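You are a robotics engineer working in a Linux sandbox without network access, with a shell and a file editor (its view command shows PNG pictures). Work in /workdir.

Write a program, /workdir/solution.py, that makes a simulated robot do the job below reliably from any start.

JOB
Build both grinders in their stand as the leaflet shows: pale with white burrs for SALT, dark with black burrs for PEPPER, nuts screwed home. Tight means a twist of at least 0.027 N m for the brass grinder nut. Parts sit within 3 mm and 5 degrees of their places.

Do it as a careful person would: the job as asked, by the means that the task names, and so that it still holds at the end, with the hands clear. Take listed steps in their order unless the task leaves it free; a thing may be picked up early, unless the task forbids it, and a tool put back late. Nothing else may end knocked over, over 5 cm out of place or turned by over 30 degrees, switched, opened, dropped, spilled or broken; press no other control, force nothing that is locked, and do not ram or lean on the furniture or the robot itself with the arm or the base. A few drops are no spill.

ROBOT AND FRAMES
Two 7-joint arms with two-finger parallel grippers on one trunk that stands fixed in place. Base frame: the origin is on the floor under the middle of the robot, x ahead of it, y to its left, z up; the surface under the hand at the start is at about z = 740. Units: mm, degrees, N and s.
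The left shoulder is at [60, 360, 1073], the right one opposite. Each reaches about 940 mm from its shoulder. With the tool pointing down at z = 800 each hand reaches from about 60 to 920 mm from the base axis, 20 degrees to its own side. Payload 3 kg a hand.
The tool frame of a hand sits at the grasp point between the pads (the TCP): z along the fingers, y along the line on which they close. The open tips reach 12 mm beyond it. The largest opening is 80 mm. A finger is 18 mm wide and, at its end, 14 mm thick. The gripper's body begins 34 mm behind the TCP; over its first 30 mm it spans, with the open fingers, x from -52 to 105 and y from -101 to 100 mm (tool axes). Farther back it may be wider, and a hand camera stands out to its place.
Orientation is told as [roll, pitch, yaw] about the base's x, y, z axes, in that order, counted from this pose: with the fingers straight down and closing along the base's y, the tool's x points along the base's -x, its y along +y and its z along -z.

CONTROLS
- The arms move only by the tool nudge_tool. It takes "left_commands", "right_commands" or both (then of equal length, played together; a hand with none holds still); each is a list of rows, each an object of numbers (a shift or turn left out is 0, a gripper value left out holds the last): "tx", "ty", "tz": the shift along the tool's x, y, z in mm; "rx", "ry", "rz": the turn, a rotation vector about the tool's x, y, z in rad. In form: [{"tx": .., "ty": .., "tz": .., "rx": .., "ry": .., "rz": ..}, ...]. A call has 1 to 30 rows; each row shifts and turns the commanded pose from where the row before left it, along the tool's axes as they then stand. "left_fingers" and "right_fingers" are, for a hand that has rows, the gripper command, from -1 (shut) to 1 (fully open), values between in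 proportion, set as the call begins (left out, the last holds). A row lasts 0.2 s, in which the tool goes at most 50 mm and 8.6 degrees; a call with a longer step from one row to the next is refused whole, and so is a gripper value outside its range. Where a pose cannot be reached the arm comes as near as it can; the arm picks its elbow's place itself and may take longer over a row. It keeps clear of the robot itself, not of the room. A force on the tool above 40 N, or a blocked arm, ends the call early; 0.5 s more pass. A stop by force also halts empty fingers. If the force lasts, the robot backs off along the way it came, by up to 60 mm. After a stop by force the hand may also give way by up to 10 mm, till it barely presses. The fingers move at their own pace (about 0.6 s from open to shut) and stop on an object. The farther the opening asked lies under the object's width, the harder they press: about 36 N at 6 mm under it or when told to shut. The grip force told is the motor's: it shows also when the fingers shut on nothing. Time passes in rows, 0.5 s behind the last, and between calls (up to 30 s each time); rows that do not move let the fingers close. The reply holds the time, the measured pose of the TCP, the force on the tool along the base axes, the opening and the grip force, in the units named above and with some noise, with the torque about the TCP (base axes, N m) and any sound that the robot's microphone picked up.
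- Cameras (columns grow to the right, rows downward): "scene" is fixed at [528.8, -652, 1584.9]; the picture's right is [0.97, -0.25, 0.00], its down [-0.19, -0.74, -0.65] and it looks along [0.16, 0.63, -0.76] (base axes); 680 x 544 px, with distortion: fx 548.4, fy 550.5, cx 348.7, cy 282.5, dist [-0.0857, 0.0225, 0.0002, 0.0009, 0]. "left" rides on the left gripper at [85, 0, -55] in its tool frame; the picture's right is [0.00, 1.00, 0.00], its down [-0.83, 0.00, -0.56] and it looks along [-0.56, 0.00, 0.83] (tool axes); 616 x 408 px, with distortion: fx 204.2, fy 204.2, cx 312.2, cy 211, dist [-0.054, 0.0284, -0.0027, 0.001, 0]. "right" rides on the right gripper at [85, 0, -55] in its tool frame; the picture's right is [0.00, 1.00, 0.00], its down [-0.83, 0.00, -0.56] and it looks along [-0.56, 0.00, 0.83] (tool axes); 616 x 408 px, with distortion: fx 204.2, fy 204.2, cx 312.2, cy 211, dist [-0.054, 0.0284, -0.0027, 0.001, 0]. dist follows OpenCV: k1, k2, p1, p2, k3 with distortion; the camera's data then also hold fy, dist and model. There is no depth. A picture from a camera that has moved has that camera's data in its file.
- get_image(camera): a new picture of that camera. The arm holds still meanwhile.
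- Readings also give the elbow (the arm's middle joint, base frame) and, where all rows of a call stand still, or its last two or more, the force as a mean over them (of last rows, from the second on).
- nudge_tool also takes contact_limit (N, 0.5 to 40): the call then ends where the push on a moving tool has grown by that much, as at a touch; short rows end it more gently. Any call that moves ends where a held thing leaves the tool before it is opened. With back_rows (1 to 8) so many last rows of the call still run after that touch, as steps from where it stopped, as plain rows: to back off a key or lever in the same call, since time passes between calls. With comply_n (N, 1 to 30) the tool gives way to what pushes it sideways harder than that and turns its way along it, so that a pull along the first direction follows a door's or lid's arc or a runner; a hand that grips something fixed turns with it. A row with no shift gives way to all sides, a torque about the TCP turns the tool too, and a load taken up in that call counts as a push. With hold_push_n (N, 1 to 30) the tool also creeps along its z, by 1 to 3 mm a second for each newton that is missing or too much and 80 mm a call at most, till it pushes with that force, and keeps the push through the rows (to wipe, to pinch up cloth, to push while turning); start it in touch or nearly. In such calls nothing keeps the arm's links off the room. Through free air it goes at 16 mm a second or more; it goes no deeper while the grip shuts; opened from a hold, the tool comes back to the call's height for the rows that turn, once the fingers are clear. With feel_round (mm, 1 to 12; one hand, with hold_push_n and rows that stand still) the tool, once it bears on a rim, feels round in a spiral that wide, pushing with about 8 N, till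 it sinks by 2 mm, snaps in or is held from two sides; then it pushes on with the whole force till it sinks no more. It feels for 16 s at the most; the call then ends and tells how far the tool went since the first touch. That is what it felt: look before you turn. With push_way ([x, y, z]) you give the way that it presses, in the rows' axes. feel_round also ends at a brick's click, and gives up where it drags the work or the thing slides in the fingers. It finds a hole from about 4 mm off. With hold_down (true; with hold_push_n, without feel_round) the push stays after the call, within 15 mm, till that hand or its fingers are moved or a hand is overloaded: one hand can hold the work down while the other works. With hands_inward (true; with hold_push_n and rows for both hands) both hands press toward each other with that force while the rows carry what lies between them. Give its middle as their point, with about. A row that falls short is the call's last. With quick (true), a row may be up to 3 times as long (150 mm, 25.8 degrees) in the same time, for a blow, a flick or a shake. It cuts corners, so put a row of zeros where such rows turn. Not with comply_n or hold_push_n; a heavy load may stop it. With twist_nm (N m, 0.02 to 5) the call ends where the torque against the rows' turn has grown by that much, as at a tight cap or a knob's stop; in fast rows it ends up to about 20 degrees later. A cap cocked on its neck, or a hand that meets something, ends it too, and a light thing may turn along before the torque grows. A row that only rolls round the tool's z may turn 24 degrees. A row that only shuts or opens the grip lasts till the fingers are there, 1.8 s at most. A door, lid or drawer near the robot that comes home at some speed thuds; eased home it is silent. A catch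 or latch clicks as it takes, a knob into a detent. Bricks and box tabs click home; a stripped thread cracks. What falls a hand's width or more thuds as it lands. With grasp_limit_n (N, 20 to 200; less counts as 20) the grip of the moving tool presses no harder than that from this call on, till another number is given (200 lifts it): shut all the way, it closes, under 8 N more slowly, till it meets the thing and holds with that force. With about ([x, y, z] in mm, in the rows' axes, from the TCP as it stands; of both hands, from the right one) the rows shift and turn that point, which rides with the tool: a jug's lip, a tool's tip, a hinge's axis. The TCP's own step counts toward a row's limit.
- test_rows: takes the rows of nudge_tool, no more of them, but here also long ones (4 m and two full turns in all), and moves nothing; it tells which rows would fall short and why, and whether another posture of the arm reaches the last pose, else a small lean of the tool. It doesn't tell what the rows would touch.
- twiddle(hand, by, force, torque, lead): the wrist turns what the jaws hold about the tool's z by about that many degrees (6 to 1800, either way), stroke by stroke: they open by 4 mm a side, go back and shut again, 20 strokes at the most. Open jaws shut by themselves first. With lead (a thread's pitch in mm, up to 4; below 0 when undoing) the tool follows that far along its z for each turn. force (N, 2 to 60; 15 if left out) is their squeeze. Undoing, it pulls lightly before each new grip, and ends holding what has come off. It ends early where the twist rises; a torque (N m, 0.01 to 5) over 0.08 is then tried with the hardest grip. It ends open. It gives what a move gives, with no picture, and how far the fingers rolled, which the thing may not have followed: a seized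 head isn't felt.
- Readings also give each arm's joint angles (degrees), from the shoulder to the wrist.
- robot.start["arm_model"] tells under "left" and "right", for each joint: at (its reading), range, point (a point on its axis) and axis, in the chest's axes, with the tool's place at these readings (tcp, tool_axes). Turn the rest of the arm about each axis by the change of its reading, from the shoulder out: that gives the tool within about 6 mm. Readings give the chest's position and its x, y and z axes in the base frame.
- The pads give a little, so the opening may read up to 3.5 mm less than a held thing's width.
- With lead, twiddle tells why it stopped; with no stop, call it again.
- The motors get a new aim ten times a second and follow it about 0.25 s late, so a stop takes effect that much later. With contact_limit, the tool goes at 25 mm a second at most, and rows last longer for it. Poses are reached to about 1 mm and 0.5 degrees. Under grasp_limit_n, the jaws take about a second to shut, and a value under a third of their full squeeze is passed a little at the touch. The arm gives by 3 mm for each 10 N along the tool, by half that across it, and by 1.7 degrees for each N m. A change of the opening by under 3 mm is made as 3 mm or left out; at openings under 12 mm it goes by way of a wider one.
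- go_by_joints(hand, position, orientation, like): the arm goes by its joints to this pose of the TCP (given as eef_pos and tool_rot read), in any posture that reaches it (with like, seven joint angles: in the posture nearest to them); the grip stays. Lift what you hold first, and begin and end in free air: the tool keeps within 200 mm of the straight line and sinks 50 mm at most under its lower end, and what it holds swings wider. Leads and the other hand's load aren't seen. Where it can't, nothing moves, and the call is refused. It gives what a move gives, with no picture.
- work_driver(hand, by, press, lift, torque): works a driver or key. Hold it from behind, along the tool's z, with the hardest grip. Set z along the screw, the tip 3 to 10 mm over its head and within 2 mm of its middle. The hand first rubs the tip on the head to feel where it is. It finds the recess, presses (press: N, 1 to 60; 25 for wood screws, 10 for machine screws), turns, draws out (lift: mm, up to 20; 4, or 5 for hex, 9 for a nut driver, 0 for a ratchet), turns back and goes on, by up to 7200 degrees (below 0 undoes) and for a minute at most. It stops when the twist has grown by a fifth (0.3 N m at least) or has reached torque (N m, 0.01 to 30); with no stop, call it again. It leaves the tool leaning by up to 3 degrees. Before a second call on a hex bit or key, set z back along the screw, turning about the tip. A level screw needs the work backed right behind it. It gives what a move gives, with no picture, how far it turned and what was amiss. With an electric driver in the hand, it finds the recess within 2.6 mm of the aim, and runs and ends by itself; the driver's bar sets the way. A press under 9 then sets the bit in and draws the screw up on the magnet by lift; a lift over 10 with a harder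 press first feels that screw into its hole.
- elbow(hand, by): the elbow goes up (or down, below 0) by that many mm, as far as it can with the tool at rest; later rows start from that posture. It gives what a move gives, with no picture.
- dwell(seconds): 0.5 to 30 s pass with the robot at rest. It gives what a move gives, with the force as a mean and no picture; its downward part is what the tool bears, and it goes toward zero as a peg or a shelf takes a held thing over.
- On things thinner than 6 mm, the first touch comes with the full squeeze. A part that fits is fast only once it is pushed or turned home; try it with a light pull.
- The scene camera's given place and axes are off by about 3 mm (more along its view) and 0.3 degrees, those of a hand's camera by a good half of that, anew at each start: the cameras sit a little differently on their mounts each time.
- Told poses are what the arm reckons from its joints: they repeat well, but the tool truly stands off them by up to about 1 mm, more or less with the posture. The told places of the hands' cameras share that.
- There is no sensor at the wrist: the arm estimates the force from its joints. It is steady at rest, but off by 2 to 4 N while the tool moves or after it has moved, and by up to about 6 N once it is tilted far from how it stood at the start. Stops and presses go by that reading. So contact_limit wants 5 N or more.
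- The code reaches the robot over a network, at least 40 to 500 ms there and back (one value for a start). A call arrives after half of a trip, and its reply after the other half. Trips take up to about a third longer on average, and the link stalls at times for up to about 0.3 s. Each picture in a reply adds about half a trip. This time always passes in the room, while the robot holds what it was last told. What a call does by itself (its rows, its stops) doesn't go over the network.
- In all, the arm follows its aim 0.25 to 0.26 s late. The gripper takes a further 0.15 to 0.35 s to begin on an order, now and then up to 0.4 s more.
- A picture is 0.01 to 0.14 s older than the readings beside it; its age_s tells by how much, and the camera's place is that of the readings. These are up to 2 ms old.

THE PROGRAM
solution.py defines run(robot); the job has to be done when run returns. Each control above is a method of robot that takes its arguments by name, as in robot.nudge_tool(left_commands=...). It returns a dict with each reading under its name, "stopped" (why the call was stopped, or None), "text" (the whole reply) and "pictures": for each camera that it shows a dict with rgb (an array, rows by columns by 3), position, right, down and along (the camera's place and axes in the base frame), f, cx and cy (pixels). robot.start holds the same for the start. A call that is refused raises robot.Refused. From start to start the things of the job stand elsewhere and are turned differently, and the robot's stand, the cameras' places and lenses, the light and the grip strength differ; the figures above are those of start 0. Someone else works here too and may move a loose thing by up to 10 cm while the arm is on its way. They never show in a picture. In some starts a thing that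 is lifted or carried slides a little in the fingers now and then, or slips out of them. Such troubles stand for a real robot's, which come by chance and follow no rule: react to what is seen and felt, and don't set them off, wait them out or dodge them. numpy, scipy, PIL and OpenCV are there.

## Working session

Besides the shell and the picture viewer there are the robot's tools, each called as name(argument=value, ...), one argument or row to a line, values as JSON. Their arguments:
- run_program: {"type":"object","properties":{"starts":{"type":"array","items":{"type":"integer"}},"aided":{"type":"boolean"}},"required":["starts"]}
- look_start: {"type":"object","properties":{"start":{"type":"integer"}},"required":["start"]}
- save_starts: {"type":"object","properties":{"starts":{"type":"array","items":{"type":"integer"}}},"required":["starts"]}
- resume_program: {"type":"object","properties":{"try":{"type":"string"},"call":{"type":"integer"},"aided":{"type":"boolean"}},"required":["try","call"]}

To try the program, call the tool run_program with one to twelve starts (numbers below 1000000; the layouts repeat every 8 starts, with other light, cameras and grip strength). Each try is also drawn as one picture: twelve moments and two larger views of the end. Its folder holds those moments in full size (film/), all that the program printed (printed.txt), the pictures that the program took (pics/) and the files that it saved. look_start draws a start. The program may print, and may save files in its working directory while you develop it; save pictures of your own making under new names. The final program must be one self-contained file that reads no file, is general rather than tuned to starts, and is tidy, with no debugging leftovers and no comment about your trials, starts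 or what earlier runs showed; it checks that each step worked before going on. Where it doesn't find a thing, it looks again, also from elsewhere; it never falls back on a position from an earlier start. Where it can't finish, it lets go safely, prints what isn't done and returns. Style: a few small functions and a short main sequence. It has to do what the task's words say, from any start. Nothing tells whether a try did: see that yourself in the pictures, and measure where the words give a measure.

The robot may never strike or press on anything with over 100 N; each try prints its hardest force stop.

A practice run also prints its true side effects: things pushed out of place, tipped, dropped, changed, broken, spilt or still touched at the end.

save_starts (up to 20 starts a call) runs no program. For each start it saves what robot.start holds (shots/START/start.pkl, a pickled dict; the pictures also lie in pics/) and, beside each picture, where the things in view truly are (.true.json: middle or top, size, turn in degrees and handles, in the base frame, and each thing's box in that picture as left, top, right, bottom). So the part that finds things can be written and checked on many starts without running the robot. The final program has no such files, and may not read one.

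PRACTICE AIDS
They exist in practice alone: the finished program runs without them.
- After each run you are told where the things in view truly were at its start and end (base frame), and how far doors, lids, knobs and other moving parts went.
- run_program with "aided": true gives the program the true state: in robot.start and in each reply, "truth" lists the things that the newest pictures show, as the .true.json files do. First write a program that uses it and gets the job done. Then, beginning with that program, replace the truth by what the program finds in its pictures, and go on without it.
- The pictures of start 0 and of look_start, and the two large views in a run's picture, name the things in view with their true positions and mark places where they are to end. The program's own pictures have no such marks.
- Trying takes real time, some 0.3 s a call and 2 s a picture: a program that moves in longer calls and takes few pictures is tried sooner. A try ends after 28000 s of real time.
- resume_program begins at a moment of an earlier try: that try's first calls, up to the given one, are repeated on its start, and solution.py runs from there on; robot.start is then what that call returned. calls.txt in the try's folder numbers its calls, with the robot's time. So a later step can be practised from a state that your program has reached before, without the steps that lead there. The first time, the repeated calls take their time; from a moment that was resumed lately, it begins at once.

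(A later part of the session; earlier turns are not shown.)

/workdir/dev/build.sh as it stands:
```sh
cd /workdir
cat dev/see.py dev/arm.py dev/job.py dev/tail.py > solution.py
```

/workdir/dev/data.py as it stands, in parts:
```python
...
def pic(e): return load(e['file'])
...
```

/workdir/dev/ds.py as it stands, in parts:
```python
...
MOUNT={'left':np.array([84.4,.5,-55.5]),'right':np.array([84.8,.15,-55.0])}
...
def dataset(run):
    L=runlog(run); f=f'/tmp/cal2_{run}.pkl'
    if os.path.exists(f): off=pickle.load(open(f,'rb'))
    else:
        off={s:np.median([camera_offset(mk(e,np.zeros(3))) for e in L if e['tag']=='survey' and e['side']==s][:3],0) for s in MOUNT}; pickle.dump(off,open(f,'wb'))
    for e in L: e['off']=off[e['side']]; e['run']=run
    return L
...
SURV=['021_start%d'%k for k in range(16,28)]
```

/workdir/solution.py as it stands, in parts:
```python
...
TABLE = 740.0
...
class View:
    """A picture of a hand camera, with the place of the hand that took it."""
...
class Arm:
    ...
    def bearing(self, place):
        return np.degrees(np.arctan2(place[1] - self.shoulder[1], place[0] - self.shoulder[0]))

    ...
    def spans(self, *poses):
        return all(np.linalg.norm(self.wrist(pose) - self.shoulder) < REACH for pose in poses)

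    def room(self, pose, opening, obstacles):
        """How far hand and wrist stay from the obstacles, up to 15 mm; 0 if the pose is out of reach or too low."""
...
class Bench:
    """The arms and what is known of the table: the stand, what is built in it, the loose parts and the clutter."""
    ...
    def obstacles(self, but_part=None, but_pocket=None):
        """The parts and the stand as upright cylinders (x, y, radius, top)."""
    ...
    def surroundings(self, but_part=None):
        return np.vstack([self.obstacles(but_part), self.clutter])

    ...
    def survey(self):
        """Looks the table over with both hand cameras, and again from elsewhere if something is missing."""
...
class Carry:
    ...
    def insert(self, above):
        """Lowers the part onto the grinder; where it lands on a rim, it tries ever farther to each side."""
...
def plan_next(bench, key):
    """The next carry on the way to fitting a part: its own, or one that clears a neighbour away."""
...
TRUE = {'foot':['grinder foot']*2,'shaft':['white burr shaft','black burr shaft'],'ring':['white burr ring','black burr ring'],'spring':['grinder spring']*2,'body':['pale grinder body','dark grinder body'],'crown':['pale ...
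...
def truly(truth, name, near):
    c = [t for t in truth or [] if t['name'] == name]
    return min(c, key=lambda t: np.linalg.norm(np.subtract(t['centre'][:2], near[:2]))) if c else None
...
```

```bash
cd /workdir && sed -n 1,330p dev/job.py
```

```text
NAMES = ('SALT', 'PEPPER')
SURVEY = ((610, 110), (725, 110), (830, 110), (840, 340), (725, 340), (610, 340))
SWEEP = (25, 50, 25, 0, -19, -38, -19, 0)
ALOFT = 1110.0  # where an arm has room to change its posture


class Bench:
    """The arms and what is known of the table: the stand, what is built in it, the loose parts and the clutter."""

    def __init__(self, robot):
        readings = dict(robot.start)
        self.arms = [Arm(robot, side, readings) for side in ('left', 'right')]
        self.built, self.tight = [[], []], [False, False]
        self.loose = {}  # the lie of each loose part, by (kind, grinder)
        self.middle = self.yaw = self.clutter = self.scenery = None

    def pocket(self, i):
        return self.middle + turn(self.yaw) @ POCKETS[i]

    def seat(self, kind, i):
        return upright(self.pocket(i), PARTS[kind].seat)

    def missing(self):
        return [(kind, i) for kind in PARTS for i in (0, 1) if kind not in self.built[i] and (kind, i) not in self.loose]

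    def obstacles(self, but_part=None, but_pocket=None):
        """The parts and the stand as upright cylinders (x, y, radius, top)."""
        found = [columns(kind, lie) for (kind, i), lie in self.loose.items() if (kind, i) != but_part]
        found += [columns(kind, self.seat(kind, i)) for i in {0, 1} - {but_pocket} for kind in self.built[i]]
        if but_pocket is None:
            slab = itertools.product(np.linspace(-97, 97, 15), np.linspace(-36, 36, 6), [0])
            found += [(*(self.middle + turn(self.yaw) @ cell)[:2], 10, TABLE + 22) for cell in slab]
        return np.vstack([np.empty((0, 4)), *found])

    def surroundings(self, but_part=None):
        return np.vstack([self.obstacles(but_part), self.clutter])

    def arms_for(self, place):
        """Both arms, first the one on this side of the stand."""
        return self.arms if place[1] > self.middle[1] else self.arms[::-1]

    def make_room_for(self, arm):
        for other in self.arms:
            if other is not arm:
                other.park()

    def overview(self, x, y, z):
        """Pictures of the whole table, from places shifted by x, y and z."""
        for arm in self.arms:
            self.make_room_for(arm)
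            for spot in SURVEY:
                arm.travel(np.array([spot[0] + x, (spot[1] + y) * arm.sign, 950 + z, 0, 22]), width=80)
                yield arm.look()
                note('survey', arm)  #D

    def close_ups(self, spot):
        """Pictures of a spot from all round, each from as low as the hand can go."""
        arm, obstacles = self.arms_for(spot)[0], self.surroundings()
        self.make_room_for(arm)
        for angle in (-20, 50, 120, 190):
            poses = [arm.facing(np.r_[spot[:2], z], angle, lean) for z in range(810, 940, 20) for lean in (0, 20, -20, 40)]
            pose = next((pose for pose in poses if arm.room(pose, 80, obstacles) > 14), None)
            if pose is not None and arm.reaches([at_height(pose, HIGH), pose]):
                arm.travel(at_height(pose, HIGH), width=80)
                arm.move(pose)
                yield arm.look()
                note('close', arm)  #D
        arm.rise()

    def survey(self):
        """Looks the table over with both hand cameras, and again from elsewhere if something is missing."""
        for shift in ((0, 0, 0), (-50, -50, 15), (-25, 60, 30)):
            views = list(self.overview(*shift))
            plan = plan_view(views, 18)
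            middle, yaw, quality = find_stand(views, plan, self.built)
            if quality > 0.28:
                self.middle, self.yaw = middle, yaw
                self.loose = {key: lie for key, lie in self.loose.items() if present(views, key[0], lie)}
                self.find_missing(views, plan)
                self.mark_clutter(plan)
                note_survey(self, quality)  #D
                if not self.missing():
                    break
        if self.middle is None:
            raise Trouble('the stand is not in sight')
        if self.scenery is None:
            self.scenery = cv2.dilate(plan['hidden'], np.ones((5, 5))) * (1 - covered(self.obstacles(), 8))
            self.pair_off()

    def find_missing(self, views, plan):
        """Gives each missing part the best sighting on a free place. After a mishap it may lie, or be in its grinder."""
        mishap, wanted = self.scenery is not None, self.missing()
        found = [(*sighting, key) for key in wanted for sighting in seen_standing(views, plan, *key)]
        if mishap and wanted:
            low, known = plan_view(views, 12), np.maximum(self.scenery, covered(self.obstacles(), 2))
            found += [(*sighting, key) for key in wanted for sighting in seen_lying(views, low, known, *key)]
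        for _, lie, (kind, i) in sorted(found, key=lambda sighting: -sighting[0]):
            spot = middle_of(kind, lie)
            if (kind, i) not in self.loose and gaps(spot[None] * [1, 1, 0], self.obstacles())[0] > size(kind)[0] / 2:
                self.loose[kind, i] = lie
                if mishap and (kind != 'shaft' or lie[4]):
                    self.inspect((kind, i), nearest(views, spot, 2))
        for kind, i in self.missing():
            if mishap and list(PARTS).index(kind) == len(self.built[i]) and present(views, kind, self.seat(kind, i), 4):
                self.built[i].append(kind)

    def inspect(self, key, views=()):
        """Looks closely at how a part lies, and forgets it if it is not there."""
        spot = middle_of(key[0], self.loose[key])
        views = [*views, *self.close_ups(spot)]
        heading = self.loose.pop(key)[3]
        if views:
            lie, quality = examine(views, key[0], spot, heading)
            note_lie(key, lie, quality, len(views))  #D
            if quality > 0.33:
                self.loose[key] = lie

    def pair_off(self):
        """Of two parts that are alike, each grinder gets the one on its side."""
        for kind in ('foot', 'spring', 'nut'):
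            if (kind, 0) in self.loose and (kind, 1) in self.loose:
                pair = self.loose[kind, 0], self.loose[kind, 1]
                self.loose[kind, 0], self.loose[kind, 1] = sorted(pair, key=lambda lie: lie[:3] @ turn(self.yaw)[:, 0])

    def mark_clutter(self, plan):
        """Whatever else covers the table is an obstacle, taken to be the taller the wider it is."""
        inset = CELL * cv2.distanceTransform(np.uint8(plan['solid']), cv2.DIST_L2, 3)
        other = ((inset > 3) & (covered(self.obstacles(), 10) == 0))[::5, ::5]
        inset = inset[::5, ::5][other]
        self.clutter = np.c_[GRID[::5, ::5, :2][other], 8 + 0 * inset, TABLE + (2.5 * inset - 30).clip(20)]

    def free_spots(self, arm, but_part):
        """The roomiest places on the table within easy reach of an arm."""
        spots = np.array(list(itertools.product(range(670, 800, 30), range(100, 420, 30), [0]))) * [1, arm.sign, 1]
        return spots[np.argsort(-gaps(spots, self.surroundings(but_part)))[:6]]

    def sight_stand(self, views):
        middle, yaw, quality = fit_stand(views, self.middle, self.yaw, self.built)
        note_stand(self, middle, yaw, quality)  #D
        if quality < 0.26:
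            raise Trouble('the stand is not where it was')
        self.middle, self.yaw = middle, yaw

    def axis(self, view, i):
        """Where grinder i stands, measured on what is built of it."""
        if not self.built[i]:
            return self.pocket(i)
        move, quality = fit([view], lambda eye: stack_edges(self.built[i], eye), self.pocket(i), [2.5 * X, 2.5 * Y], 5)
        say('     stack', move[:2], round(quality, 2))  #D
        return self.pocket(i) + move[:3] * (quality > 0.35)


class Carry:
    """One part on its way from the hand's pose take to the pose put, in its grinder or on the table."""

    def __init__(self, bench, arm, key, take, lie, width, opening):
        self.bench, self.arm, self.key, self.take, self.width, self.opening = bench, arm, key, take, width, opening
        self.kind, self.i = key
        self.part, self.fallen = PARTS[self.kind], lie[4] != 0
        self.put = self.high = self.to_table = None
        self.hold_as(take, lie)

    def hold_as(self, pose, lie):
        self.slant = pose[4] + lie[4]  # the hand's lean at which the part is upright
        self.hold = (lie - pose)[:3] @ slanted(*lie[3:])  # from the TCP to the part's underside, in the part's axes

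    def part_at(self, pose):
        angles = pose[3], self.slant - pose[4]
        return np.r_[pose[:3] + slanted(*angles) @ self.hold, angles]

    def hand_at(self, lie):
        return np.r_[lie[:3] - slanted(*lie[3:]) @ self.hold, lie[3], (self.slant - lie[4] + 180) % 360 - 180]

    def over(self, axis, height):
        """The hand's pose that has the part upright on axis with its underside at height."""
        return self.hand_at(upright(axis, height, self.put[3]))

    def aim(self, put, to_table, *others):
        """Takes put as the goal, and tells whether the arm can make the whole way and the other poses."""
        self.put, self.to_table = put, to_table
        below = [pose[2] - self.part_at(pose)[2] for pose in (self.take, put)]
        self.high = max(HIGH, CLEAR + max(*below, depth(put[4]) + 10) + 10 * self.fallen)
        above = at_height(self.take, self.high)
        self.bench.make_room_for(self.arm)
        return self.arm.reaches([above, self.take, above, at_height(put, self.high), *others, put])

    def sight(self, lie, span):
        """How the part lies, after checking that neither it nor a neighbour has been moved."""
        view = self.arm.look()
        found, quality = locate([view], self.kind, lie, [span * X, span * Y])
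        note('hover' if span > 4 else 'low', self.arm, self, found, quality)  #D
        if quality < 0.28 or any(gone(view, kind, other) for (kind, _), other in self.bench.loose.items()):
            raise Trouble('a part has been moved')
        self.take = shifted(self.take, *(found - lie)[:2])
        return found

    def watch(self, tag):
        """Measures how the part sits in the fingers, and returns the picture with the part screened off."""
        view = self.arm.look()
        pose = np.r_[view.tcp, self.arm.pose[3:]]
        expected = self.part_at(pose)
        lever = (middle_of(self.kind, expected) - view.tcp) @ turn(pose[3])
        swing = PITCH + np.r_[np.cross([0, np.radians(1), 0], lever), 0, 0, 0]
        lie, quality = locate([view], self.kind, expected, [10 * swing if self.fallen else 1.5 * X, 1.5 * Y], 6)
        slid, better = locate([view], self.kind, expected, [8 * X, 12 * Z])
        note(tag, self.arm, self, lie, quality, slid, better)  #D
        if better > quality + 0.06:
            lie, quality = slid, better
        if quality < 0.25 or not self.arm.holds(self.width):
            raise Trouble('it is not held well')
        self.hold_as(pose, np.r_[lie[:3], pose[3], lie[4]])
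        radius, height = size(self.kind)
        view.screens = [(*(lie[:3] + z * slanted(*lie[3:])[:, 2]), radius + 1) for z in np.linspace(0, height, 12)]
        return view

    def pick(self):
        arm, lie = self.arm, self.bench.loose[self.key]
        clear = columns(self.kind, lie)[:, 3].max() + 8 + depth(self.take[4]) - self.take[2]
        arm.travel(at_height(self.take, HIGH), width=self.opening)
        lie = self.sight(lie, 3 if self.fallen else 7)
        arm.move(shifted(self.take, z=clear), 25)
        self.sight(lie, 1.5 if self.fallen else 3)
        arm.settle(shifted(self.take, z=clear - 4))
        if arm.lower(self.take[2], 4) > 3:
            raise Trouble('the fingers do not get round it')
        arm.grip(0)
        lie, self.take = self.part_at(self.take), arm.pose
        self.hold_as(np.r_[self.take[:3], 0, self.slant - lie[4]], lie)
        self.hold[1] = 0
        say('   grip', arm.width, self.width, self.hold)  #D
        if not self.to_table:
            self.watch('gripped')
        elif not arm.holds(self.width, 3 + self.width / 5):
            raise Trouble('it is not held well')
        arm.move(shifted(self.take, z=20), 5)
        arm.rise(self.high)

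    def lookout(self, height):
        """A pose from which the camera has the grinder in view."""
        pose = self.put if self.put[4] >= 0 else self.arm.facing(self.put, 0, 25)
        return at_height(shifted(pose, *turn(pose[3])[:2, 0] * -75), height)

    def line_up(self):
        """Brings the part just over what it goes onto, and returns the hand's pose there."""
        arm, bench, entry = self.arm, self.bench, self.part.entry
        arm.travel(self.lookout(self.high))
        far = self.watch('target')
        bench.sight_stand([far])
        axis = bench.axis(far, self.i)
        arm.move(at_height(self.over(axis, 0), self.high))
        arm.move(self.over(axis, entry + 7), 20)
        near = self.watch('entry')
        if entry < 800:
            bench.sight_stand([far, near])
            axis = bench.axis(near, self.i)
        note_axis(self, axis)  #D
        return self.over(axis, entry + 3)

    def push(self, height):
        """Lowers the part, and tells whether its underside got down to height."""
        miss = self.arm.lower(height - 4 - self.hold[2]) - 4
        say('     push', round(miss, 1), self.arm.pose, self.arm.read('contact_force'))  #D
        return miss < 2

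    def insert(self, above):
        """Lowers the part onto the grinder; where it lands on a rim, it tries ever farther to each side."""
        for reach, count in ((0, 1), (1, 6), (2, 8), (3, 12)):
            for angle in np.arange(count) * 360 / count:
                self.arm.settle(shifted(above, *turn(angle)[:2, 0] * reach))
                if self.push(self.part.stop):
                    return
                self.arm.move(at_height(self.arm.pose, above[2]), 10)
        raise Trouble('it does not go in')

    def key_on(self):
        """Turns the crown to and fro on the shaft until it drops over the square, and lowers it."""
        arm, middle = self.arm, np.r_[self.arm.pose[:3], self.put[3], self.slant]
        for angle in 3 * SWEEP:
            if arm.pose[2] + self.hold[2] < self.part.stop - 3.5:
                break
            arm.press(5, arm.rows([arm.facing(at_height(middle, arm.pose[2]), angle, self.slant)], swing=4))
            say('     key', angle, arm.pose)  #D
        arm.move(at_height(middle, arm.pose[2]))
        if not self.push(self.part.seat):
            raise Trouble('it does not go onto the square')

    def let_go(self):
        self.arm.grip(self.width + 14)
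        self.arm.rise()

    def install(self):
        """Puts the part in its grinder and looks whether it is in its place."""
        arm, bench = self.arm, self.bench
        self.insert(self.line_up())
        if self.kind == 'crown':
            self.key_on()
        self.let_go()
        del bench.loose[self.key]
        arm.travel(self.lookout(HIGH))
        view = arm.look()
        lie, quality = locate([view], self.kind, bench.seat(*self.key), [3 * X, 3 * Y], 4)
        note('check', arm, self, lie, quality)  #D
        if quality < 0.3:
            raise Trouble('it is not seen in its place')
        bench.built[self.i].append(self.kind)

    def set_down(self, pose):
        self.arm.travel(at_height(pose, self.high))
        self.arm.move(shifted(pose, z=25), 20)
        self.arm.settle(shifted(pose, z=20))
        self.arm.lower(pose[2] - 3)

    def carry_out(self):
        self.pick()
        if not self.to_table:
            return self.install()
        self.set_down(self.put)
        self.let_go()
        self.bench.loose[self.key] = self.part_at(self.put)
        self.bench.inspect(self.key)

    def give_up(self):
        """Sets the part down where it was, if the hand still has it, and clears the hand."""
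        if self.arm.holds(self.width, self.width - 3) and np.linalg.norm(self.arm.pose - self.take) > 3:
            with contextlib.suppress(Trouble):
                self.set_down(self.take)
        self.let_go()
        self.bench.loose.pop(self.key, None)
```

```bash
cd /workdir && sed -n 331,800p dev/job.py
```

```text
def best_first(options):
    return sorted(options, key=lambda option: -option[0])


def plan_fitting(bench, key):
    """A carry that takes a standing part straight to its grinder, if there is one."""
    (kind, i), lie = key, bench.loose[key]
    part, opening = PARTS[kind], PARTS[kind].width + 16
    seat = upright(bench.pocket(i), part.seat if kind == 'crown' else part.stop)
    round_part, round_seat = bench.surroundings(key), bench.obstacles(key, i)

    def roomy_poses(arm, lie, lean, obstacles):
        above = part.tips + 12 * np.cos(np.radians(lean)) + 9 * np.sin(np.radians(lean))
        poses = {angle: arm.facing(shifted(lie, z=above), angle, lean) for angle in range(-20, 200, 10)}
        rooms = {angle: arm.room(pose, opening, obstacles) for angle, pose in poses.items()}
        return best_first((room - abs(angle) / 50, poses[angle]) for angle, room in rooms.items() if room > 0)[:3]

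    for arm in bench.arms_for(lie):
        options = []
        for lean in range(part.leans[0], part.leans[2] + 1, 5):
            takes, puts = roomy_poses(arm, lie, lean, round_part), roomy_poses(arm, seat, lean, round_seat)
            for (a, take), (b, put) in itertools.product(takes, puts):
                ends = [arm.facing(shifted(put, z=37), angle, lean) for angle in (min(SWEEP), max(SWEEP)) if kind == 'crown']
                if arm.spans(*ends):
                    options.append((min(a, b) + (a + b) / 10 - abs(lean - part.leans[1]) / 12, take, put, ends))
        for _, take, put, ends in best_first(options)[:60]:
            carry = Carry(bench, arm, key, take, upright(lie, lie[2], take[3]), part.width, opening)
            if carry.aim(put, False, *ends):
                return carry


def grasps(bench, arm, key):
    """The ways to take a part across its axis however it lies, as (merit, carry). The jaws line up a slender part."""
    kind, lie = key[0], bench.loose[key]
    up, own, others = slanted(*lie[3:])[:, 2], columns(kind, lie), bench.surroundings(key)
    most_skew = 0.45 if size(kind)[1] > 3 * size(kind)[0] else 0.1
    for height, angle, lean in itertools.product(GRIPS[kind], range(-20, 280, 10), range(-35, 51, 5)):
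        point = lie[:3] + height * up
        take = arm.facing(np.r_[point[:2], max(point[2], TABLE + 1.5 + depth(lean))], angle, lean)
        ahead, skew, _ = up @ turn(take[3])
        if abs(skew) < most_skew and take[2] - point[2] < 13:
            width = 2 * max(radius for radius, level in sections(kind) if abs(level - height) < 8)
            opening = min(80, (width + 20 * abs(skew)) / np.sqrt(1 - skew ** 2) + 10)
            if arm.room(take, opening, own) > 0 and (room := arm.room(take, opening, others)) > 0:
                angles = take[3], np.degrees(np.arctan2(ahead, up[2]))
                lined_up = np.r_[point - height * slanted(*angles)[:, 2], angles]
                merit = min(room, 8) - 12 * abs(skew) - (take[2] - point[2]) / 4 - abs(lean - 10) / 40 - angle / 200
                yield merit, Carry(bench, arm, key, take, lined_up, width, opening)


def landings(bench, carry, tilt):
    """The hand's poses that put a part down at this tilt on a free spot; a shaft can only stand in its foot."""
    arm, obstacles = carry.arm, bench.surroundings(carry.key)
    if carry.kind == 'shaft' and tilt == 0:
        poses = [carry.hand_at(arm.facing(bench.seat(*carry.key), angle, 0)) for angle in range(100, 270, 10)]
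        rooms = [(arm.room(pose, carry.opening, obstacles) - abs(k - 8) / 5, pose) for k, pose in enumerate(poses)]
        yield from [pose for room, pose in best_first(rooms) if room > 3]
        return
    for spot, angle in itertools.product(bench.free_spots(arm, carry.key), (90, 60, 120, 30, 150, 0, 180)):
        lie = resting(carry.kind, spot, arm.bearing(spot) + arm.sign * angle, tilt)
        pose, body = carry.hand_at(lie), columns(carry.kind, lie)
        pose[2] = max(pose[2], TABLE + 1.5 + depth(pose[4]))
        if (gaps(body * [1, 1, 0, 0], obstacles) - body[:, 2]).min() > 20 and arm.room(pose, carry.width + 14, obstacles) > 8:
            yield pose


def plan_rescue(bench, key):
    """A carry that stands a part up, or turns it part of the way, or at least takes it to a free spot."""
    options = []
    for rank, arm in enumerate(bench.arms_for(bench.loose[key])):
        for merit, carry in grasps(bench, arm, key):
            now = carry.slant - carry.take[4]
            tilts = (94, -94) if carry.kind == 'shaft' else (0, 7, -7, 14, -14, 90, -90, 97, -97, 104, -104, now)
            if carry.kind == 'shaft' and -60 <= carry.slant <= -35 and carry.hold[2] < -100:
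                options.append((merit - 6 * rank, carry, 0))
            for tilt in tilts:
                pose = carry.hand_at(resting(carry.kind, np.zeros(2), 0, tilt))
                fall = max(0, TABLE + 1.5 + depth(pose[4]) - pose[2])
                if fall < 4 and -55 < pose[4] < 62:
                    options.append((merit - 6 * rank - fall / 2 - abs(tilt) / 4, carry, tilt))
    for _, carry, tilt in best_first(options)[:40]:
        for put in itertools.islice(landings(bench, carry, tilt), 3):
            if carry.aim(put, carry.kind != 'shaft' or tilt != 0):
                return carry


def plan_next(bench, key):
    """The next carry on the way to fitting a part: its own, or one that clears a neighbour away."""
    def distance(other):
        body = columns(key[0], bench.loose[key])
        return (gaps(body * [1, 1, 0, 0], columns(other[0], bench.loose[other])) - body[:, 2]).min()

    if bench.loose[key][4] == 0 and (carry := plan_fitting(bench, key)):
        return carry
    for other in sorted(bench.loose, key=distance)[:4]:
        if distance(other) < 50 and (other[0] != 'shaft' or bench.loose[other][4]) and (carry := plan_rescue(bench, other)):
            return carry
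    raise Trouble(f'no hand gets at the {key[0]} for {NAMES[key[1]]}')


def fit_part(bench, kind, i):
    """Puts one part in its place; after a mishap it looks the table over and starts anew."""
    for _ in range(10):
        if (kind, i) in bench.missing():
            bench.survey()
        if kind in bench.built[i]:
            return
        if (kind, i) not in bench.loose:
            raise Trouble(f'the {kind} for {NAMES[i]} is not in sight')
        carry = plan_next(bench, (kind, i))
        say('PLAN', carry.key, carry.arm.side, carry.take, carry.put, 'table' * carry.to_table, carry.hold, round(carry.slant))  #D
        try:
            carry.carry_out()
        except Trouble as trouble:
            print(f'The {carry.kind} for {NAMES[carry.i]}: {trouble}')
            say('!! TROUBLE', trouble)  #D
            carry.give_up()
            bench.survey()
    if kind not in bench.built[i]:
        raise Trouble(f'the {kind} for {NAMES[i]} could not be fitted')


@contextlib.contextmanager
def crown_held(arm, axis, heading):
    """Holds the crown from the side, with the fingers pointing along heading, so that the shaft cannot turn."""
    pose = np.r_[axis[:2], 872, heading + 180 * arm.sign, -84]
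    along = np.r_[frame(*pose[3:])[:, 2], 0, 0]
    before = pose - 98 * along
    arm.travel(at_height(arm.home, ALOFT), width=78)
    arm.swing_to(at_height(before, ALOFT), [95, 90, -75, 80, -40, 40, 95])
    try:
        arm.move(before, 25)
        arm.settle(pose - 43 * along)
        arm.move(pose - 8 * along, 6, contact_limit=7)
        arm.grip(0, grasp_limit_n=20)
        say('     holds', arm.pose, arm.width, arm.read('gripper_force'), arm.read('joint angles'))  #D
        if not arm.holds(PARTS['crown'].width):
            raise Trouble('the crown is not held')
        yield
    finally:
        arm.grip(78, grasp_limit_n=200)
        arm.move(before, 15)
        arm.move(at_height(before, ALOFT), 25)
        arm.swing_to(at_height(arm.home, ALOFT), [0, 0, 0, 125, 0, 45, -180])


def turn_nut(arm, pose):
    """Turns the nut stroke by stroke until it is tight twice running. A leaning hand makes short strokes."""
    stroke = 150 if pose[4] < 4 else 50
    stops = 0
    for _ in range(3600 // stroke):
        arm.roll_to(pose, -stroke / 2 - arm.sign * (stroke - 50) / 2)
        stopped = arm.call('twiddle', hand=arm.side, by=stroke, lead=0.8, torque=0.07)
        note_nut(arm, _, stopped)  #D
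        stops = stops + 1 if 'twist' in stopped else 0
        if stops == 2:
            return arm.roll_to(pose, 0)
    raise Trouble('it does not come tight')


def screw_down(arm, pose):
    """Brings the hand round the nut, screws it down, and looks whether it has sunk onto the crown."""
    try:
        arm.travel(at_height(pose, 1040), width=34)
        arm.settle(at_height(pose, HIGH))
        arm.lower(pose[2], 3)
        lie, quality = locate([arm.look()], 'nut', upright(pose, PARTS['nut'].seat), [3 * X, 3 * Y])
        note('nut', arm, None, lie, quality)  #D
        say('     centre', lie[:2] - pose[:2])  #D
        if quality < 0.3:
            raise Trouble('it is not on the shaft')
        turn_nut(arm, np.r_[lie[:2], pose[2:]])
        lie, quality = locate([arm.look()], 'nut', shifted(lie, z=-3), [5 * Z])
        note('done', arm, None, lie, quality)  #D
        say('     nut at', lie[2])  #D
        if lie[2] > PARTS['nut'].seat - 2.5:
            raise Trouble('it is not down on the crown')
    finally:
        arm.grip(34)
        arm.rise(1040)
        arm.park()


def screw_home(bench, i):
    """One hand holds the crown while the other screws the nut down."""
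    arm, helper = bench.arms_for(bench.pocket(i))
    bench.make_room_for(arm)
    bearing = arm.bearing(bench.pocket(i))
    arm.travel(arm.facing(np.r_[(bench.pocket(i) - 60 * turn(bearing)[:, 0])[:2], HIGH], 0, 15), width=34)
    view = arm.look()
    note('nutaxis', arm)  #D
    bench.sight_stand([view])
    axis = bench.axis(view, i)
    arm.park()
    poses = [arm.facing(np.r_[axis[:2], 911], 30, lean) for lean in range(25)]
    to_other = (bench.yaw + 180 * i - bearing + 180) % 360 - 180
    with crown_held(helper, axis, bearing + to_other - np.clip(to_other, -90, 90)):
        screw_down(arm, next((pose for pose in poses if arm.spans(pose)), poses[-1]))
    bench.tight[i] = True


def close_grinder(bench, i):
    """Puts the nut on and screws it home; after a mishap it looks where the nut is and starts anew."""
    for _ in range(3):
        fit_part(bench, 'nut', i)
        try:
            return screw_home(bench, i)
        except Trouble as trouble:
            print(f'The nut for {NAMES[i]}: {trouble}')
            say('!! TROUBLE', trouble)  #D
            bench.built[i].remove('nut')
            bench.survey()


def build(bench):
    bench.survey()
    for kind in ('foot', 'shaft', 'ring', 'spring', 'body', 'crown'):
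        for i in (1, 0) if kind == 'body' else (0, 1):
            fit_part(bench, kind, i)
    for i in (0, 1):
        close_grinder(bench, i)


def run(robot):
    bench = Bench(robot)
    try:
        build(bench)
    except (Trouble, robot.Refused) as trouble:
        print('Stopped:', trouble)
    for arm in bench.arms:
        with contextlib.suppress(Trouble, robot.Refused):
            arm.park()
    for name, built, tight in zip(NAMES, bench.built, bench.tight):
        missing = [f'{kind} not fitted' for kind in PARTS if kind not in built] + ['nut not tight'] * (not tight)
        print(f'{name}:', ', '.join(missing) or 'built')
```

View /workdir/start0/pics/000_scene.png

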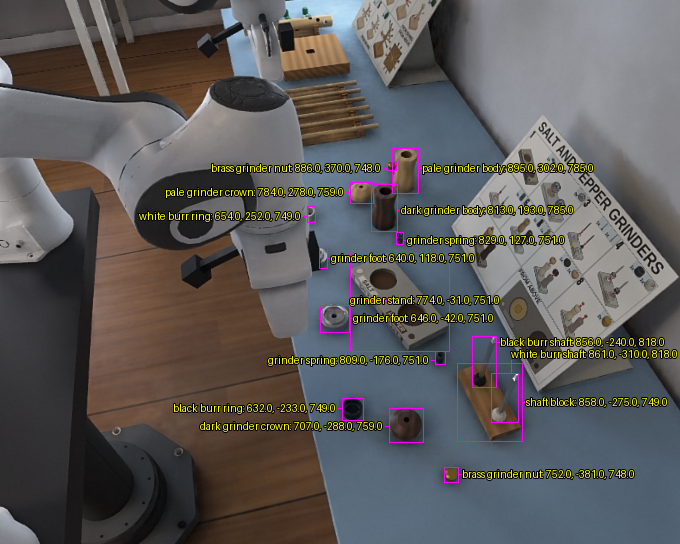

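```bash
cd /workdir && ls dev runs | head -120 && cat dev/ds.py dev/data.py && cat /tmp/t4.py && cat dev/kin.py
```

```text
dev:
aided.py
aided2.py
arm.py
arm1.py
base.py
build.sh
cal.py
data.py
drops.py
ds.py
fall.py
geo.py
job.py
job1.py
k2.py
kin.py
layouts.pkl
mont.py
motion.py
motion_old.py
plan0.py
probe.py
prof.py
see.py
see1.py
see2.py
see3.py
surv.py
sv.py
tail.py

runs:
002_start3
003_start0
004_start0
005_start0
006_start0
007_start0
008_start0
009_start0
010_start0
011_start0
012_start0
013_start0
014_start0
015_start0
016_start0
017_start0
018_start0
019_start1
019_start2
019_start3
019_start4
019_start5
019_start6
021_start16
021_start17
021_start18
021_start19
021_start20
021_start21
021_start22
021_start23
021_start24
021_start25
021_start26
021_start27
022_start4
023_start0
024_start0
025_start10
025_start11
025_start12
025_start13
025_start14
025_start15
025_start8
025_start9
026_start16
026_start17
026_start18
026_start19
026_start20
026_start21
026_start22
026_start23
import sys; sys.path.insert(0,'/workdir/dev')
from data import *
from see import *
import functools
np.set_printoptions(precision=2,suppress=True,linewidth=200)
NAMES={'foot':['grinder foot']*2,'shaft':['white burr shaft','black burr shaft'],'ring':['white burr ring','black burr ring'],'spring':['grinder spring']*2,'body':['pale grinder body','dark grinder body'],'crown':['pale grinder crown','dark grinder crown'],'nut':['brass grinder nut']*2}
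RUNS=['018']+['019_start%d'%k for k in range(1,7)]
MOUNT={'left':np.array([84.4,.5,-55.5]),'right':np.array([84.8,.15,-55.0])}
def mk(e,off):
    p=pic(e); return View(p,np.array(p['position'])-e['axes']@MOUNT[e['side']],e['axes'],e['width'],off)
@functools.cache
def dataset(run):
    L=runlog(run); f=f'/tmp/cal2_{run}.pkl'
    if os.path.exists(f): off=pickle.load(open(f,'rb'))
    else:
        off={s:np.median([camera_offset(mk(e,np.zeros(3))) for e in L if e['tag']=='survey' and e['side']==s][:3],0) for s in MOUNT}; pickle.dump(off,open(f,'wb'))
    for e in L: e['off']=off[e['side']]; e['run']=run
    return L
def view(e): return mk(e,e['off'])
def true_base(e,kind=None,i=None,near=None):
    kind=kind or e['kind']; i=e['i'] if i is None else i; near=e['pose'][:2] if near is None else near
    c=[t for t in e['truth'] if t['name']==NAMES[kind][i]]
    if not c: return None
    t=min(c,key=lambda t:np.linalg.norm(t['centre'][:2]-near))
    return np.r_[t['centre'][:2],t['foot_top_z'][0]]
def overlay(v,P,c=None,half=(90,110),s=2):
    P=P[v.shows(P)]; uv=v.project(P)
    if c is None: c=np.int32(uv.mean(0)) if len(uv) else np.array([312,260])
    im=cv2.warpAffine(gam(v.picture['rgb'],.7),np.float32([[s,0,s*(half[0]-c[0])],[0,s,s*(half[1]-c[1])]]),(2*s*half[0],2*s*half[1]),flags=cv2.INTER_CUBIC)
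    for q in (uv-c+half)*s: cv2.circle(im,tuple(np.int32(q.round())),0,(0,255,0),-1)
    return im
XY=np.eye(6)[:2]; XYZ=np.eye(6)[:3]
SURV=['021_start%d'%k for k in range(16,28)]
import sys,glob,pickle,os; sys.path.insert(0,'/workdir/dev')
from geo import *; from mont import mont
def runlog(run):
    d=glob.glob(f'/workdir/runs/{run}*')[0]; L=pickle.load(open(d+'/log.pkl','rb'))
    fs=sorted([f[:-4] for f in glob.glob(d+'/pics/*.png') if not f.endswith('_scene.png') and not os.path.basename(f).startswith('000_')],key=lambda f:int(os.path.basename(f).split('_')[0]))
    for k,e in enumerate(L):
        f=fs[e.get('n',k)]
        if not f.endswith(e['side']): return L[:k]
        e['file']=f
    return L
def pic(e): return load(e['file'])
def bgr(e): return np.ascontiguousarray(pic(e)['rgb'][:,:,::-1])
import sys,time; sys.path.insert(0,'/workdir/dev'); sys.path.insert(0,'/workdir')
from ds import *
import solution as S
S.say=lambda *a:None
class A(S.Arm):
    def __init__(s,side): s.side=side; s.sign=1 if side=='left' else -1
    def reaches(s,p): return True
    def park(s): pass
for run in SURV[int(sys.argv[1]):8:2]:
    L=dataset(run); V=[view(e) for e in L]; t0=time.time()
    b=S.Bench.__new__(S.Bench); b.arms=[A('left'),A('right')]; b.built=[[],[]]
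    wanted=[(k,i) for k in S.PARTS for i in (0,1)]
    plan=S.plan_view(V); b.middle,b.yaw,q=S.find_stand(V,plan,b.built)
    b.sort_out([(*f,key) for key in wanted for f in S.sightings(V,plan,*key)]); b.mark_clutter(plan)
    T=[t for e in L for t in e['truth']]
    err=max(np.linalg.norm(np.subtract(S.truly(T,S.TRUE[k][i],p)['centre'][:2],p[:2])) for (k,i),p in b.loose.items())
    print(run,b.middle.round(),round(b.yaw),round(q,2),len(b.loose),round(err,1),len(b.clutter),'%.0fs'%(time.time()-t0)); t0=time.time(); out=[]
    for k in S.PARTS:
        for i in ((1,0) if k=='body' else (0,1)):
            try:
                arm,take,put=S.plan_carry(b,k,i); H=S.hand_points(S.PARTS[k].width+16)
                c=[S.gaps(H@S.frame(*p[3:]).T+p[:3],o).min() for p,o in ((take,np.vstack([b.obstacles((k,i)),b.clutter])),(put,b.obstacles((k,i),i)))]
                out.append(f"{k[:2]}{i}{arm.side[0]} L{take[4]:.0f} {(take[3]-arm.bearing(take))*arm.sign:.0f}/{(put[3]-arm.bearing(put))*arm.sign:.0f} c{min(c[0],15):.0f}/{min(c[1],15):.0f}")
            except S.Trouble as e: out.append('!!'+str(e))
            del b.loose[k,i]; b.built[i].append(k)
    print('   ',' | '.join(out),'%.0fs'%(time.time()-t0))
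import numpy as np, pickle
from scipy.spatial.transform import Rotation as Rot
R0=np.diag([-1.,1,-1])
class Kin:
    def __init__(s,m,chest):
        s.at=np.radians(m['at']); s.lim=np.radians(m['range']); s.pt=np.array(m['point'])+chest
        s.ax=np.array(m['axis']); s.ax/=np.linalg.norm(s.ax,axis=1)[:,None]; s.tcp=np.array(m['tcp'])+chest
        s.R=np.array(m['tool_axes']).T
    def fk(s,q):
        R=np.eye(3);t=np.zeros(3);P=[];A=[]
        Rs=Rot.from_rotvec(s.ax*(q-s.at)[:,None]).as_matrix()
        for i in range(7):
            P.append(R@s.pt[i]+t);A.append(R@s.ax[i])
            t=t+R@(s.pt[i]-Rs[i]@s.pt[i]);R=R@Rs[i]
        return R@s.tcp+t,R@s.R,np.array(P),np.array(A)
    def ik(s,p,R,q0,n=60):
        q=q0.copy()
        for _ in range(n):
            pp,RR,P,A=s.fk(q)
            e=np.r_[(p-pp)/300,Rot.from_matrix(R@RR.T).as_rotvec()]
            if np.linalg.norm(e)<3e-4: break
            J=np.r_[np.cross(A,pp-P).T/300,A.T]
            d=J.T@np.linalg.solve(J@J.T+1e-3*np.eye(6),e)
            d*=min(1,0.3/np.abs(d).max())
            q=np.clip(q+d,s.lim[:,0],s.lim[:,1])
        return q,np.linalg.norm(e)*300
def tool(tilt,head,flip):
    """fingers lean by tilt toward heading head; flip: camera on far/top side"""
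    return Rot.from_euler('ZY',[head,-tilt],degrees=True).as_matrix()@R0@(np.diag([-1.,-1,1]) if flip else np.eye(3))
if __name__=='__main__':
    s=pickle.load(open('/workdir/shots/0/start.pkl','rb'))
    K={h:Kin(s['arm_model'][h],np.array([0,0,1073.])) for h in ('left','right')}
    np.set_printoptions(precision=0,suppress=True,linewidth=200)
    for h,p in [('left',(815,1,900)),('left',(815,1,790)),('left',(795,-95,900)),('left',(795,-95,830)),('left',(945,264,810)),('left',(945,264,940)),('left',(620,236,757)),('right',(903,-173,880)),('right',(815,50,900)),('right',(600,-200,757)),('right',(740,-390,757))]:
      for tilt in (0,15,30,45,57,75):
        for head in (0,np.degrees(np.arctan2(p[1]-(360 if h=='left' else -360),p[0]-60))):
          k=K[h];q0=k.at.copy();q0[6]=-np.pi*.9
          q,e=k.ik(np.array(p,float),tool(tilt,head,1),q0,200)
          print(h,p,tilt,round(head),np.degrees(q),round(e,1),end='   |  ')
        print()
```

```bash
cd /workdir && sh dev/build.sh && cat > dev/fake.py <<'E'
import sys,time; sys.path.insert(0,'/workdir/dev'); sys.path.insert(0,'/workdir')
from ds import *
import solution as S
S.say=lambda *a:None
class A(S.Arm):
    def __init__(s,side): s.side=side; s.sign=1 if side=='left' else -1; s.shoulder=np.array([60,360*s.sign,1073])
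    def reaches(s,p): return s.spans(*p)
    def park(s): pass
def bench():
    b=S.Bench.__new__(S.Bench); b.arms=[A('left'),A('right')]; b.built=[[],[]]; b.tight=[False]*2; b.loose={}; b.middle=b.yaw=b.clutter=b.scenery=None
    return b
def sview(e):
    p=pic(e); return S.View(p,np.array(p['position'])-e['axes']@MOUNT[e['side']],e['axes'],e['width'],e['off'])
E
cat > /tmp/t5.py <<'E'
import sys; sys.path.insert(0,'/workdir/dev')
from fake import *
for run in SURV[int(sys.argv[1]):12:2]:
    L=dataset(run); V=[sview(e) for e in L]; t0=time.time()
    b=bench(); b.overview=lambda *a:V; S.note_survey=lambda *a:None
    b.survey()
    T=[t for e in L for t in e['truth']]
    err=max(np.linalg.norm(np.subtract(S.truly(T,S.TRUE[k][i],p)['centre'][:2],p[:2])) for (k,i),p in b.loose.items())
    print(run,b.middle.round(),round(b.yaw),len(b.loose),round(err,1),len(b.clutter),'%.0fs'%(time.time()-t0)); t0=time.time(); out=[]
    pickle.dump((b.loose,b.middle,b.yaw,b.clutter,b.scenery),open(f'/tmp/B{run[-2:]}.pkl','wb'))
    if run in SURV[8:]: continue
    for k in S.PARTS:
        for i in ((1,0) if k=='body' else (0,1)):
            try:
                c=S.plan_next(b,(k,i)); arm,take,put=c.arm,c.take,c.put
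                r=arm.room(take,c.opening,b.surroundings((k,i))),arm.room(put,c.opening,b.obstacles((k,i),i))
                out.append(f"{k[:2]}{i}{arm.side[0]}{'!!TABLE'*c.to_table} L{take[4]:.0f} {(take[3]-arm.bearing(take))*arm.sign:.0f}/{(put[3]-arm.bearing(put))*arm.sign:.0f} c{r[0]:.0f}/{r[1]:.0f} h{c.high:.0f}")
            except S.Trouble as e: out.append('!!'+str(e))
            del b.loose[k,i]; b.built[i].append(k)
    print('   ',' | '.join(out),'%.0fs'%(time.time()-t0))
E
export OMP_NUM_THREADS=1; (python /tmp/t5.py 0 > /tmp/o0 2>&1 & python /tmp/t5.py 1 > /tmp/o1 2>&1; wait); cat /tmp/o0 /tmp/o1
```

```text
021_start16 [774. -30. 740.] -74 14 1.8 645 5s
    fo0l L10 0/0 c15/15 h945 | fo1r L10 -0/-10 c15/15 h945 | sh0r L25 -20/-0 c15/15 h1034 | sh1r L25 -0/-10 c15/15 h1034 | ri0l L20 0/0 c15/15 h945 | ri1r L20 -0/-10 c15/15 h945 | sp0l L25 70/0 c9/15 h945 | sp1r L10 70/-20 c15/15 h945 | bo1l L45 0/60 c15/15 h1000 | bo0l L45 0/0 c15/15 h1000 | cr0l L15 0/0 c15/15 h945 | cr1r L15 -0/-20 c15/15 h945 | nu0l L15 0/0 c15/15 h945 | nu1r L15 -0/-0 c15/15 h945 5s
021_start18 [769.  -2. 740.] -118 14 1.5 553 4s
    fo0l L10 0/0 c15/15 h945 | fo1r L10 -0/-0 c15/15 h945 | sh0r L25 -10/-0 c15/15 h1034 | sh1r L25 -0/-0 c15/15 h1034 | ri0l L20 0/-20 c15/15 h945 | ri1r L20 -10/-0 c15/15 h945 | sp0l L10 100/30 c15/15 h945 | sp1r L0 -20/-0 c14/15 h945 | bo1l L45 20/10 c15/15 h1000 | bo0l L45 0/-10 c15/15 h1000 | cr0l L15 0/30 c15/15 h945 | cr1r L15 -0/-0 c15/15 h945 | nu0l L15 0/0 c15/15 h945 | nu1r L15 -0/-0 c15/15 h945 5s
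021_start20 [796. -42. 740.] -113 14 3.1 553 4s
    fo0l L15 30/0 c15/15 h945 | fo1r L10 30/-0 c15/15 h945 | sh0r L25 -10/-0 c15/15 h1034 | sh1r L25 -0/-0 c15/15 h1034 | ri0l L20 0/-10 c15/15 h945 | ri1r L20 110/-0 c14/15 h945 | sp0l L20 0/-10 c15/15 h945 | sp1r L20 -0/-0 c15/15 h945 | bo1l L45 0/20 c15/15 h1000 | bo0l L45 0/-10 c15/15 h1000 | cr0l L20 0/-10 c15/15 h945 | cr1r L15 -0/-0 c15/15 h945 | nu0l L15 0/0 c15/15 h945 | nu1r L15 -0/-0 c15/15 h945 5s
021_start22 [801. -46. 740.] -96 14 1.5 591 4s
    fo0l L15 50/0 c15/15 h945 | fo1l L30 0/-10 c15/15 h945 | sh0r L25 -10/-0 c15/15 h1034 | sh1r L25 -0/-0 c15/15 h1034 | ri0l L20 0/0 c15/15 h945 | ri1r L10 20/-0 c15/15 h945 | sp0l L10 20/0 c10/15 h945 | sp1r L0 -0/-0 c15/15 h945 | bo1l L45 0/40 c15/15 h1000 | bo0l L45 0/0 c15/15 h1000 | cr0l L15 0/0 c15/15 h945 | cr1r L15 -0/-0 c15/15 h945 | nu0l L15 0/0 c15/15 h945 | nu1r L15 -0/-0 c15/15 h945 4s
021_start24 [773. -31. 740.] -74 14 1.1 648 4s
021_start26 [769.  -1. 740.] -118 14 1.4 550 4s
021_start17 [759.   0. 740.] -119 14 2.3 628 5s
    fo0l L10 0/0 c15/15 h945 | fo1r L10 -0/-0 c15/15 h945 | sh0r L25 -10/-0 c15/15 h1034 | sh1r L25 -0/-0 c15/15 h1034 | ri0l L20 0/-20 c15/15 h945 | ri1r L20 20/-0 c15/15 h945 | sp0l L15 80/-20 c13/15 h945 | sp1r L20 -0/-0 c15/15 h945 | bo1l L45 10/10 c15/15 h1000 | bo0l L45 0/-20 c15/15 h1000 | cr0l L15 0/30 c15/15 h945 | cr1r L15 -0/-0 c15/15 h945 | nu0l L15 0/0 c15/15 h945 | nu1r L15 -0/-0 c15/15 h945 6s
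021_start19 [751.  -5. 740.] -72 14 1.7 604 5s
    fo0l L10 0/0 c15/15 h945 | fo1r L10 -0/-10 c15/15 h945 | sh0r L25 -10/-0 c15/15 h1034 | sh1r L25 -0/-10 c15/15 h1034 | ri0l L20 0/0 c15/15 h945 | ri1r L20 -10/-10 c15/15 h945 | sp0l L20 0/0 c15/15 h945 | sp1r L20 -0/-10 c15/15 h945 | bo1l L45 0/60 c15/15 h1000 | bo0l L45 0/0 c15/15 h1000 | cr0l L15 0/0 c15/15 h945 | cr1r L15 -0/-20 c15/15 h945 | nu0l L15 0/0 c15/15 h945 | nu1r L15 -0/-0 c15/15 h945 5s
021_start21 [751.  -7. 740.] -69 14 2.0 655 4s
    fo0l L10 -10/0 c15/15 h945 | fo1r L10 -0/-10 c15/15 h945 | sh0r L25 -0/-0 c15/15 h1034 | sh1r L25 -0/-10 c15/15 h1034 | ri0l L20 0/0 c15/15 h945 | ri1r L20 -20/-10 c15/15 h945 | sp0l L10 30/0 c15/15 h945 | sp1r L20 10/-10 c15/15 h945 | bo1l L45 20/60 c15/15 h1000 | bo0l L45 0/0 c15/15 h1000 | cr0l L15 10/0 c15/15 h945 | cr1r L15 -0/-20 c15/15 h945 | nu0l L15 0/0 c15/15 h945 | nu1r L15 -0/-0 c15/15 h945 6s
021_start23 [790. -45. 740.] -77 14 1.3 588 4s
    fo0l L10 0/0 c15/15 h945 | fo1r L10 20/-10 c15/15 h945 | sh0r L25 40/-0 c15/15 h1034 | sh1r L25 -0/-10 c15/15 h1034 | ri0l L20 0/0 c15/15 h945 | ri1r L20 -0/-10 c15/15 h945 | sp0l L20 50/0 c10/15 h945 | sp1r L10 100/-20 c15/15 h945 | bo1l L45 40/50 c15/15 h1000 | bo0l L45 0/0 c15/15 h1000 | cr0l L15 0/0 c15/15 h945 | cr1r L15 -0/-20 c15/15 h945 | nu0l L15 0/0 c15/15 h945 | nu1r L15 -0/-0 c15/15 h945 4s
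021_start25 [758.  -1. 740.] -119 14 2.4 624 4s
021_start27 [751.  -4. 740.] -72 14 2.8 599 4s
```

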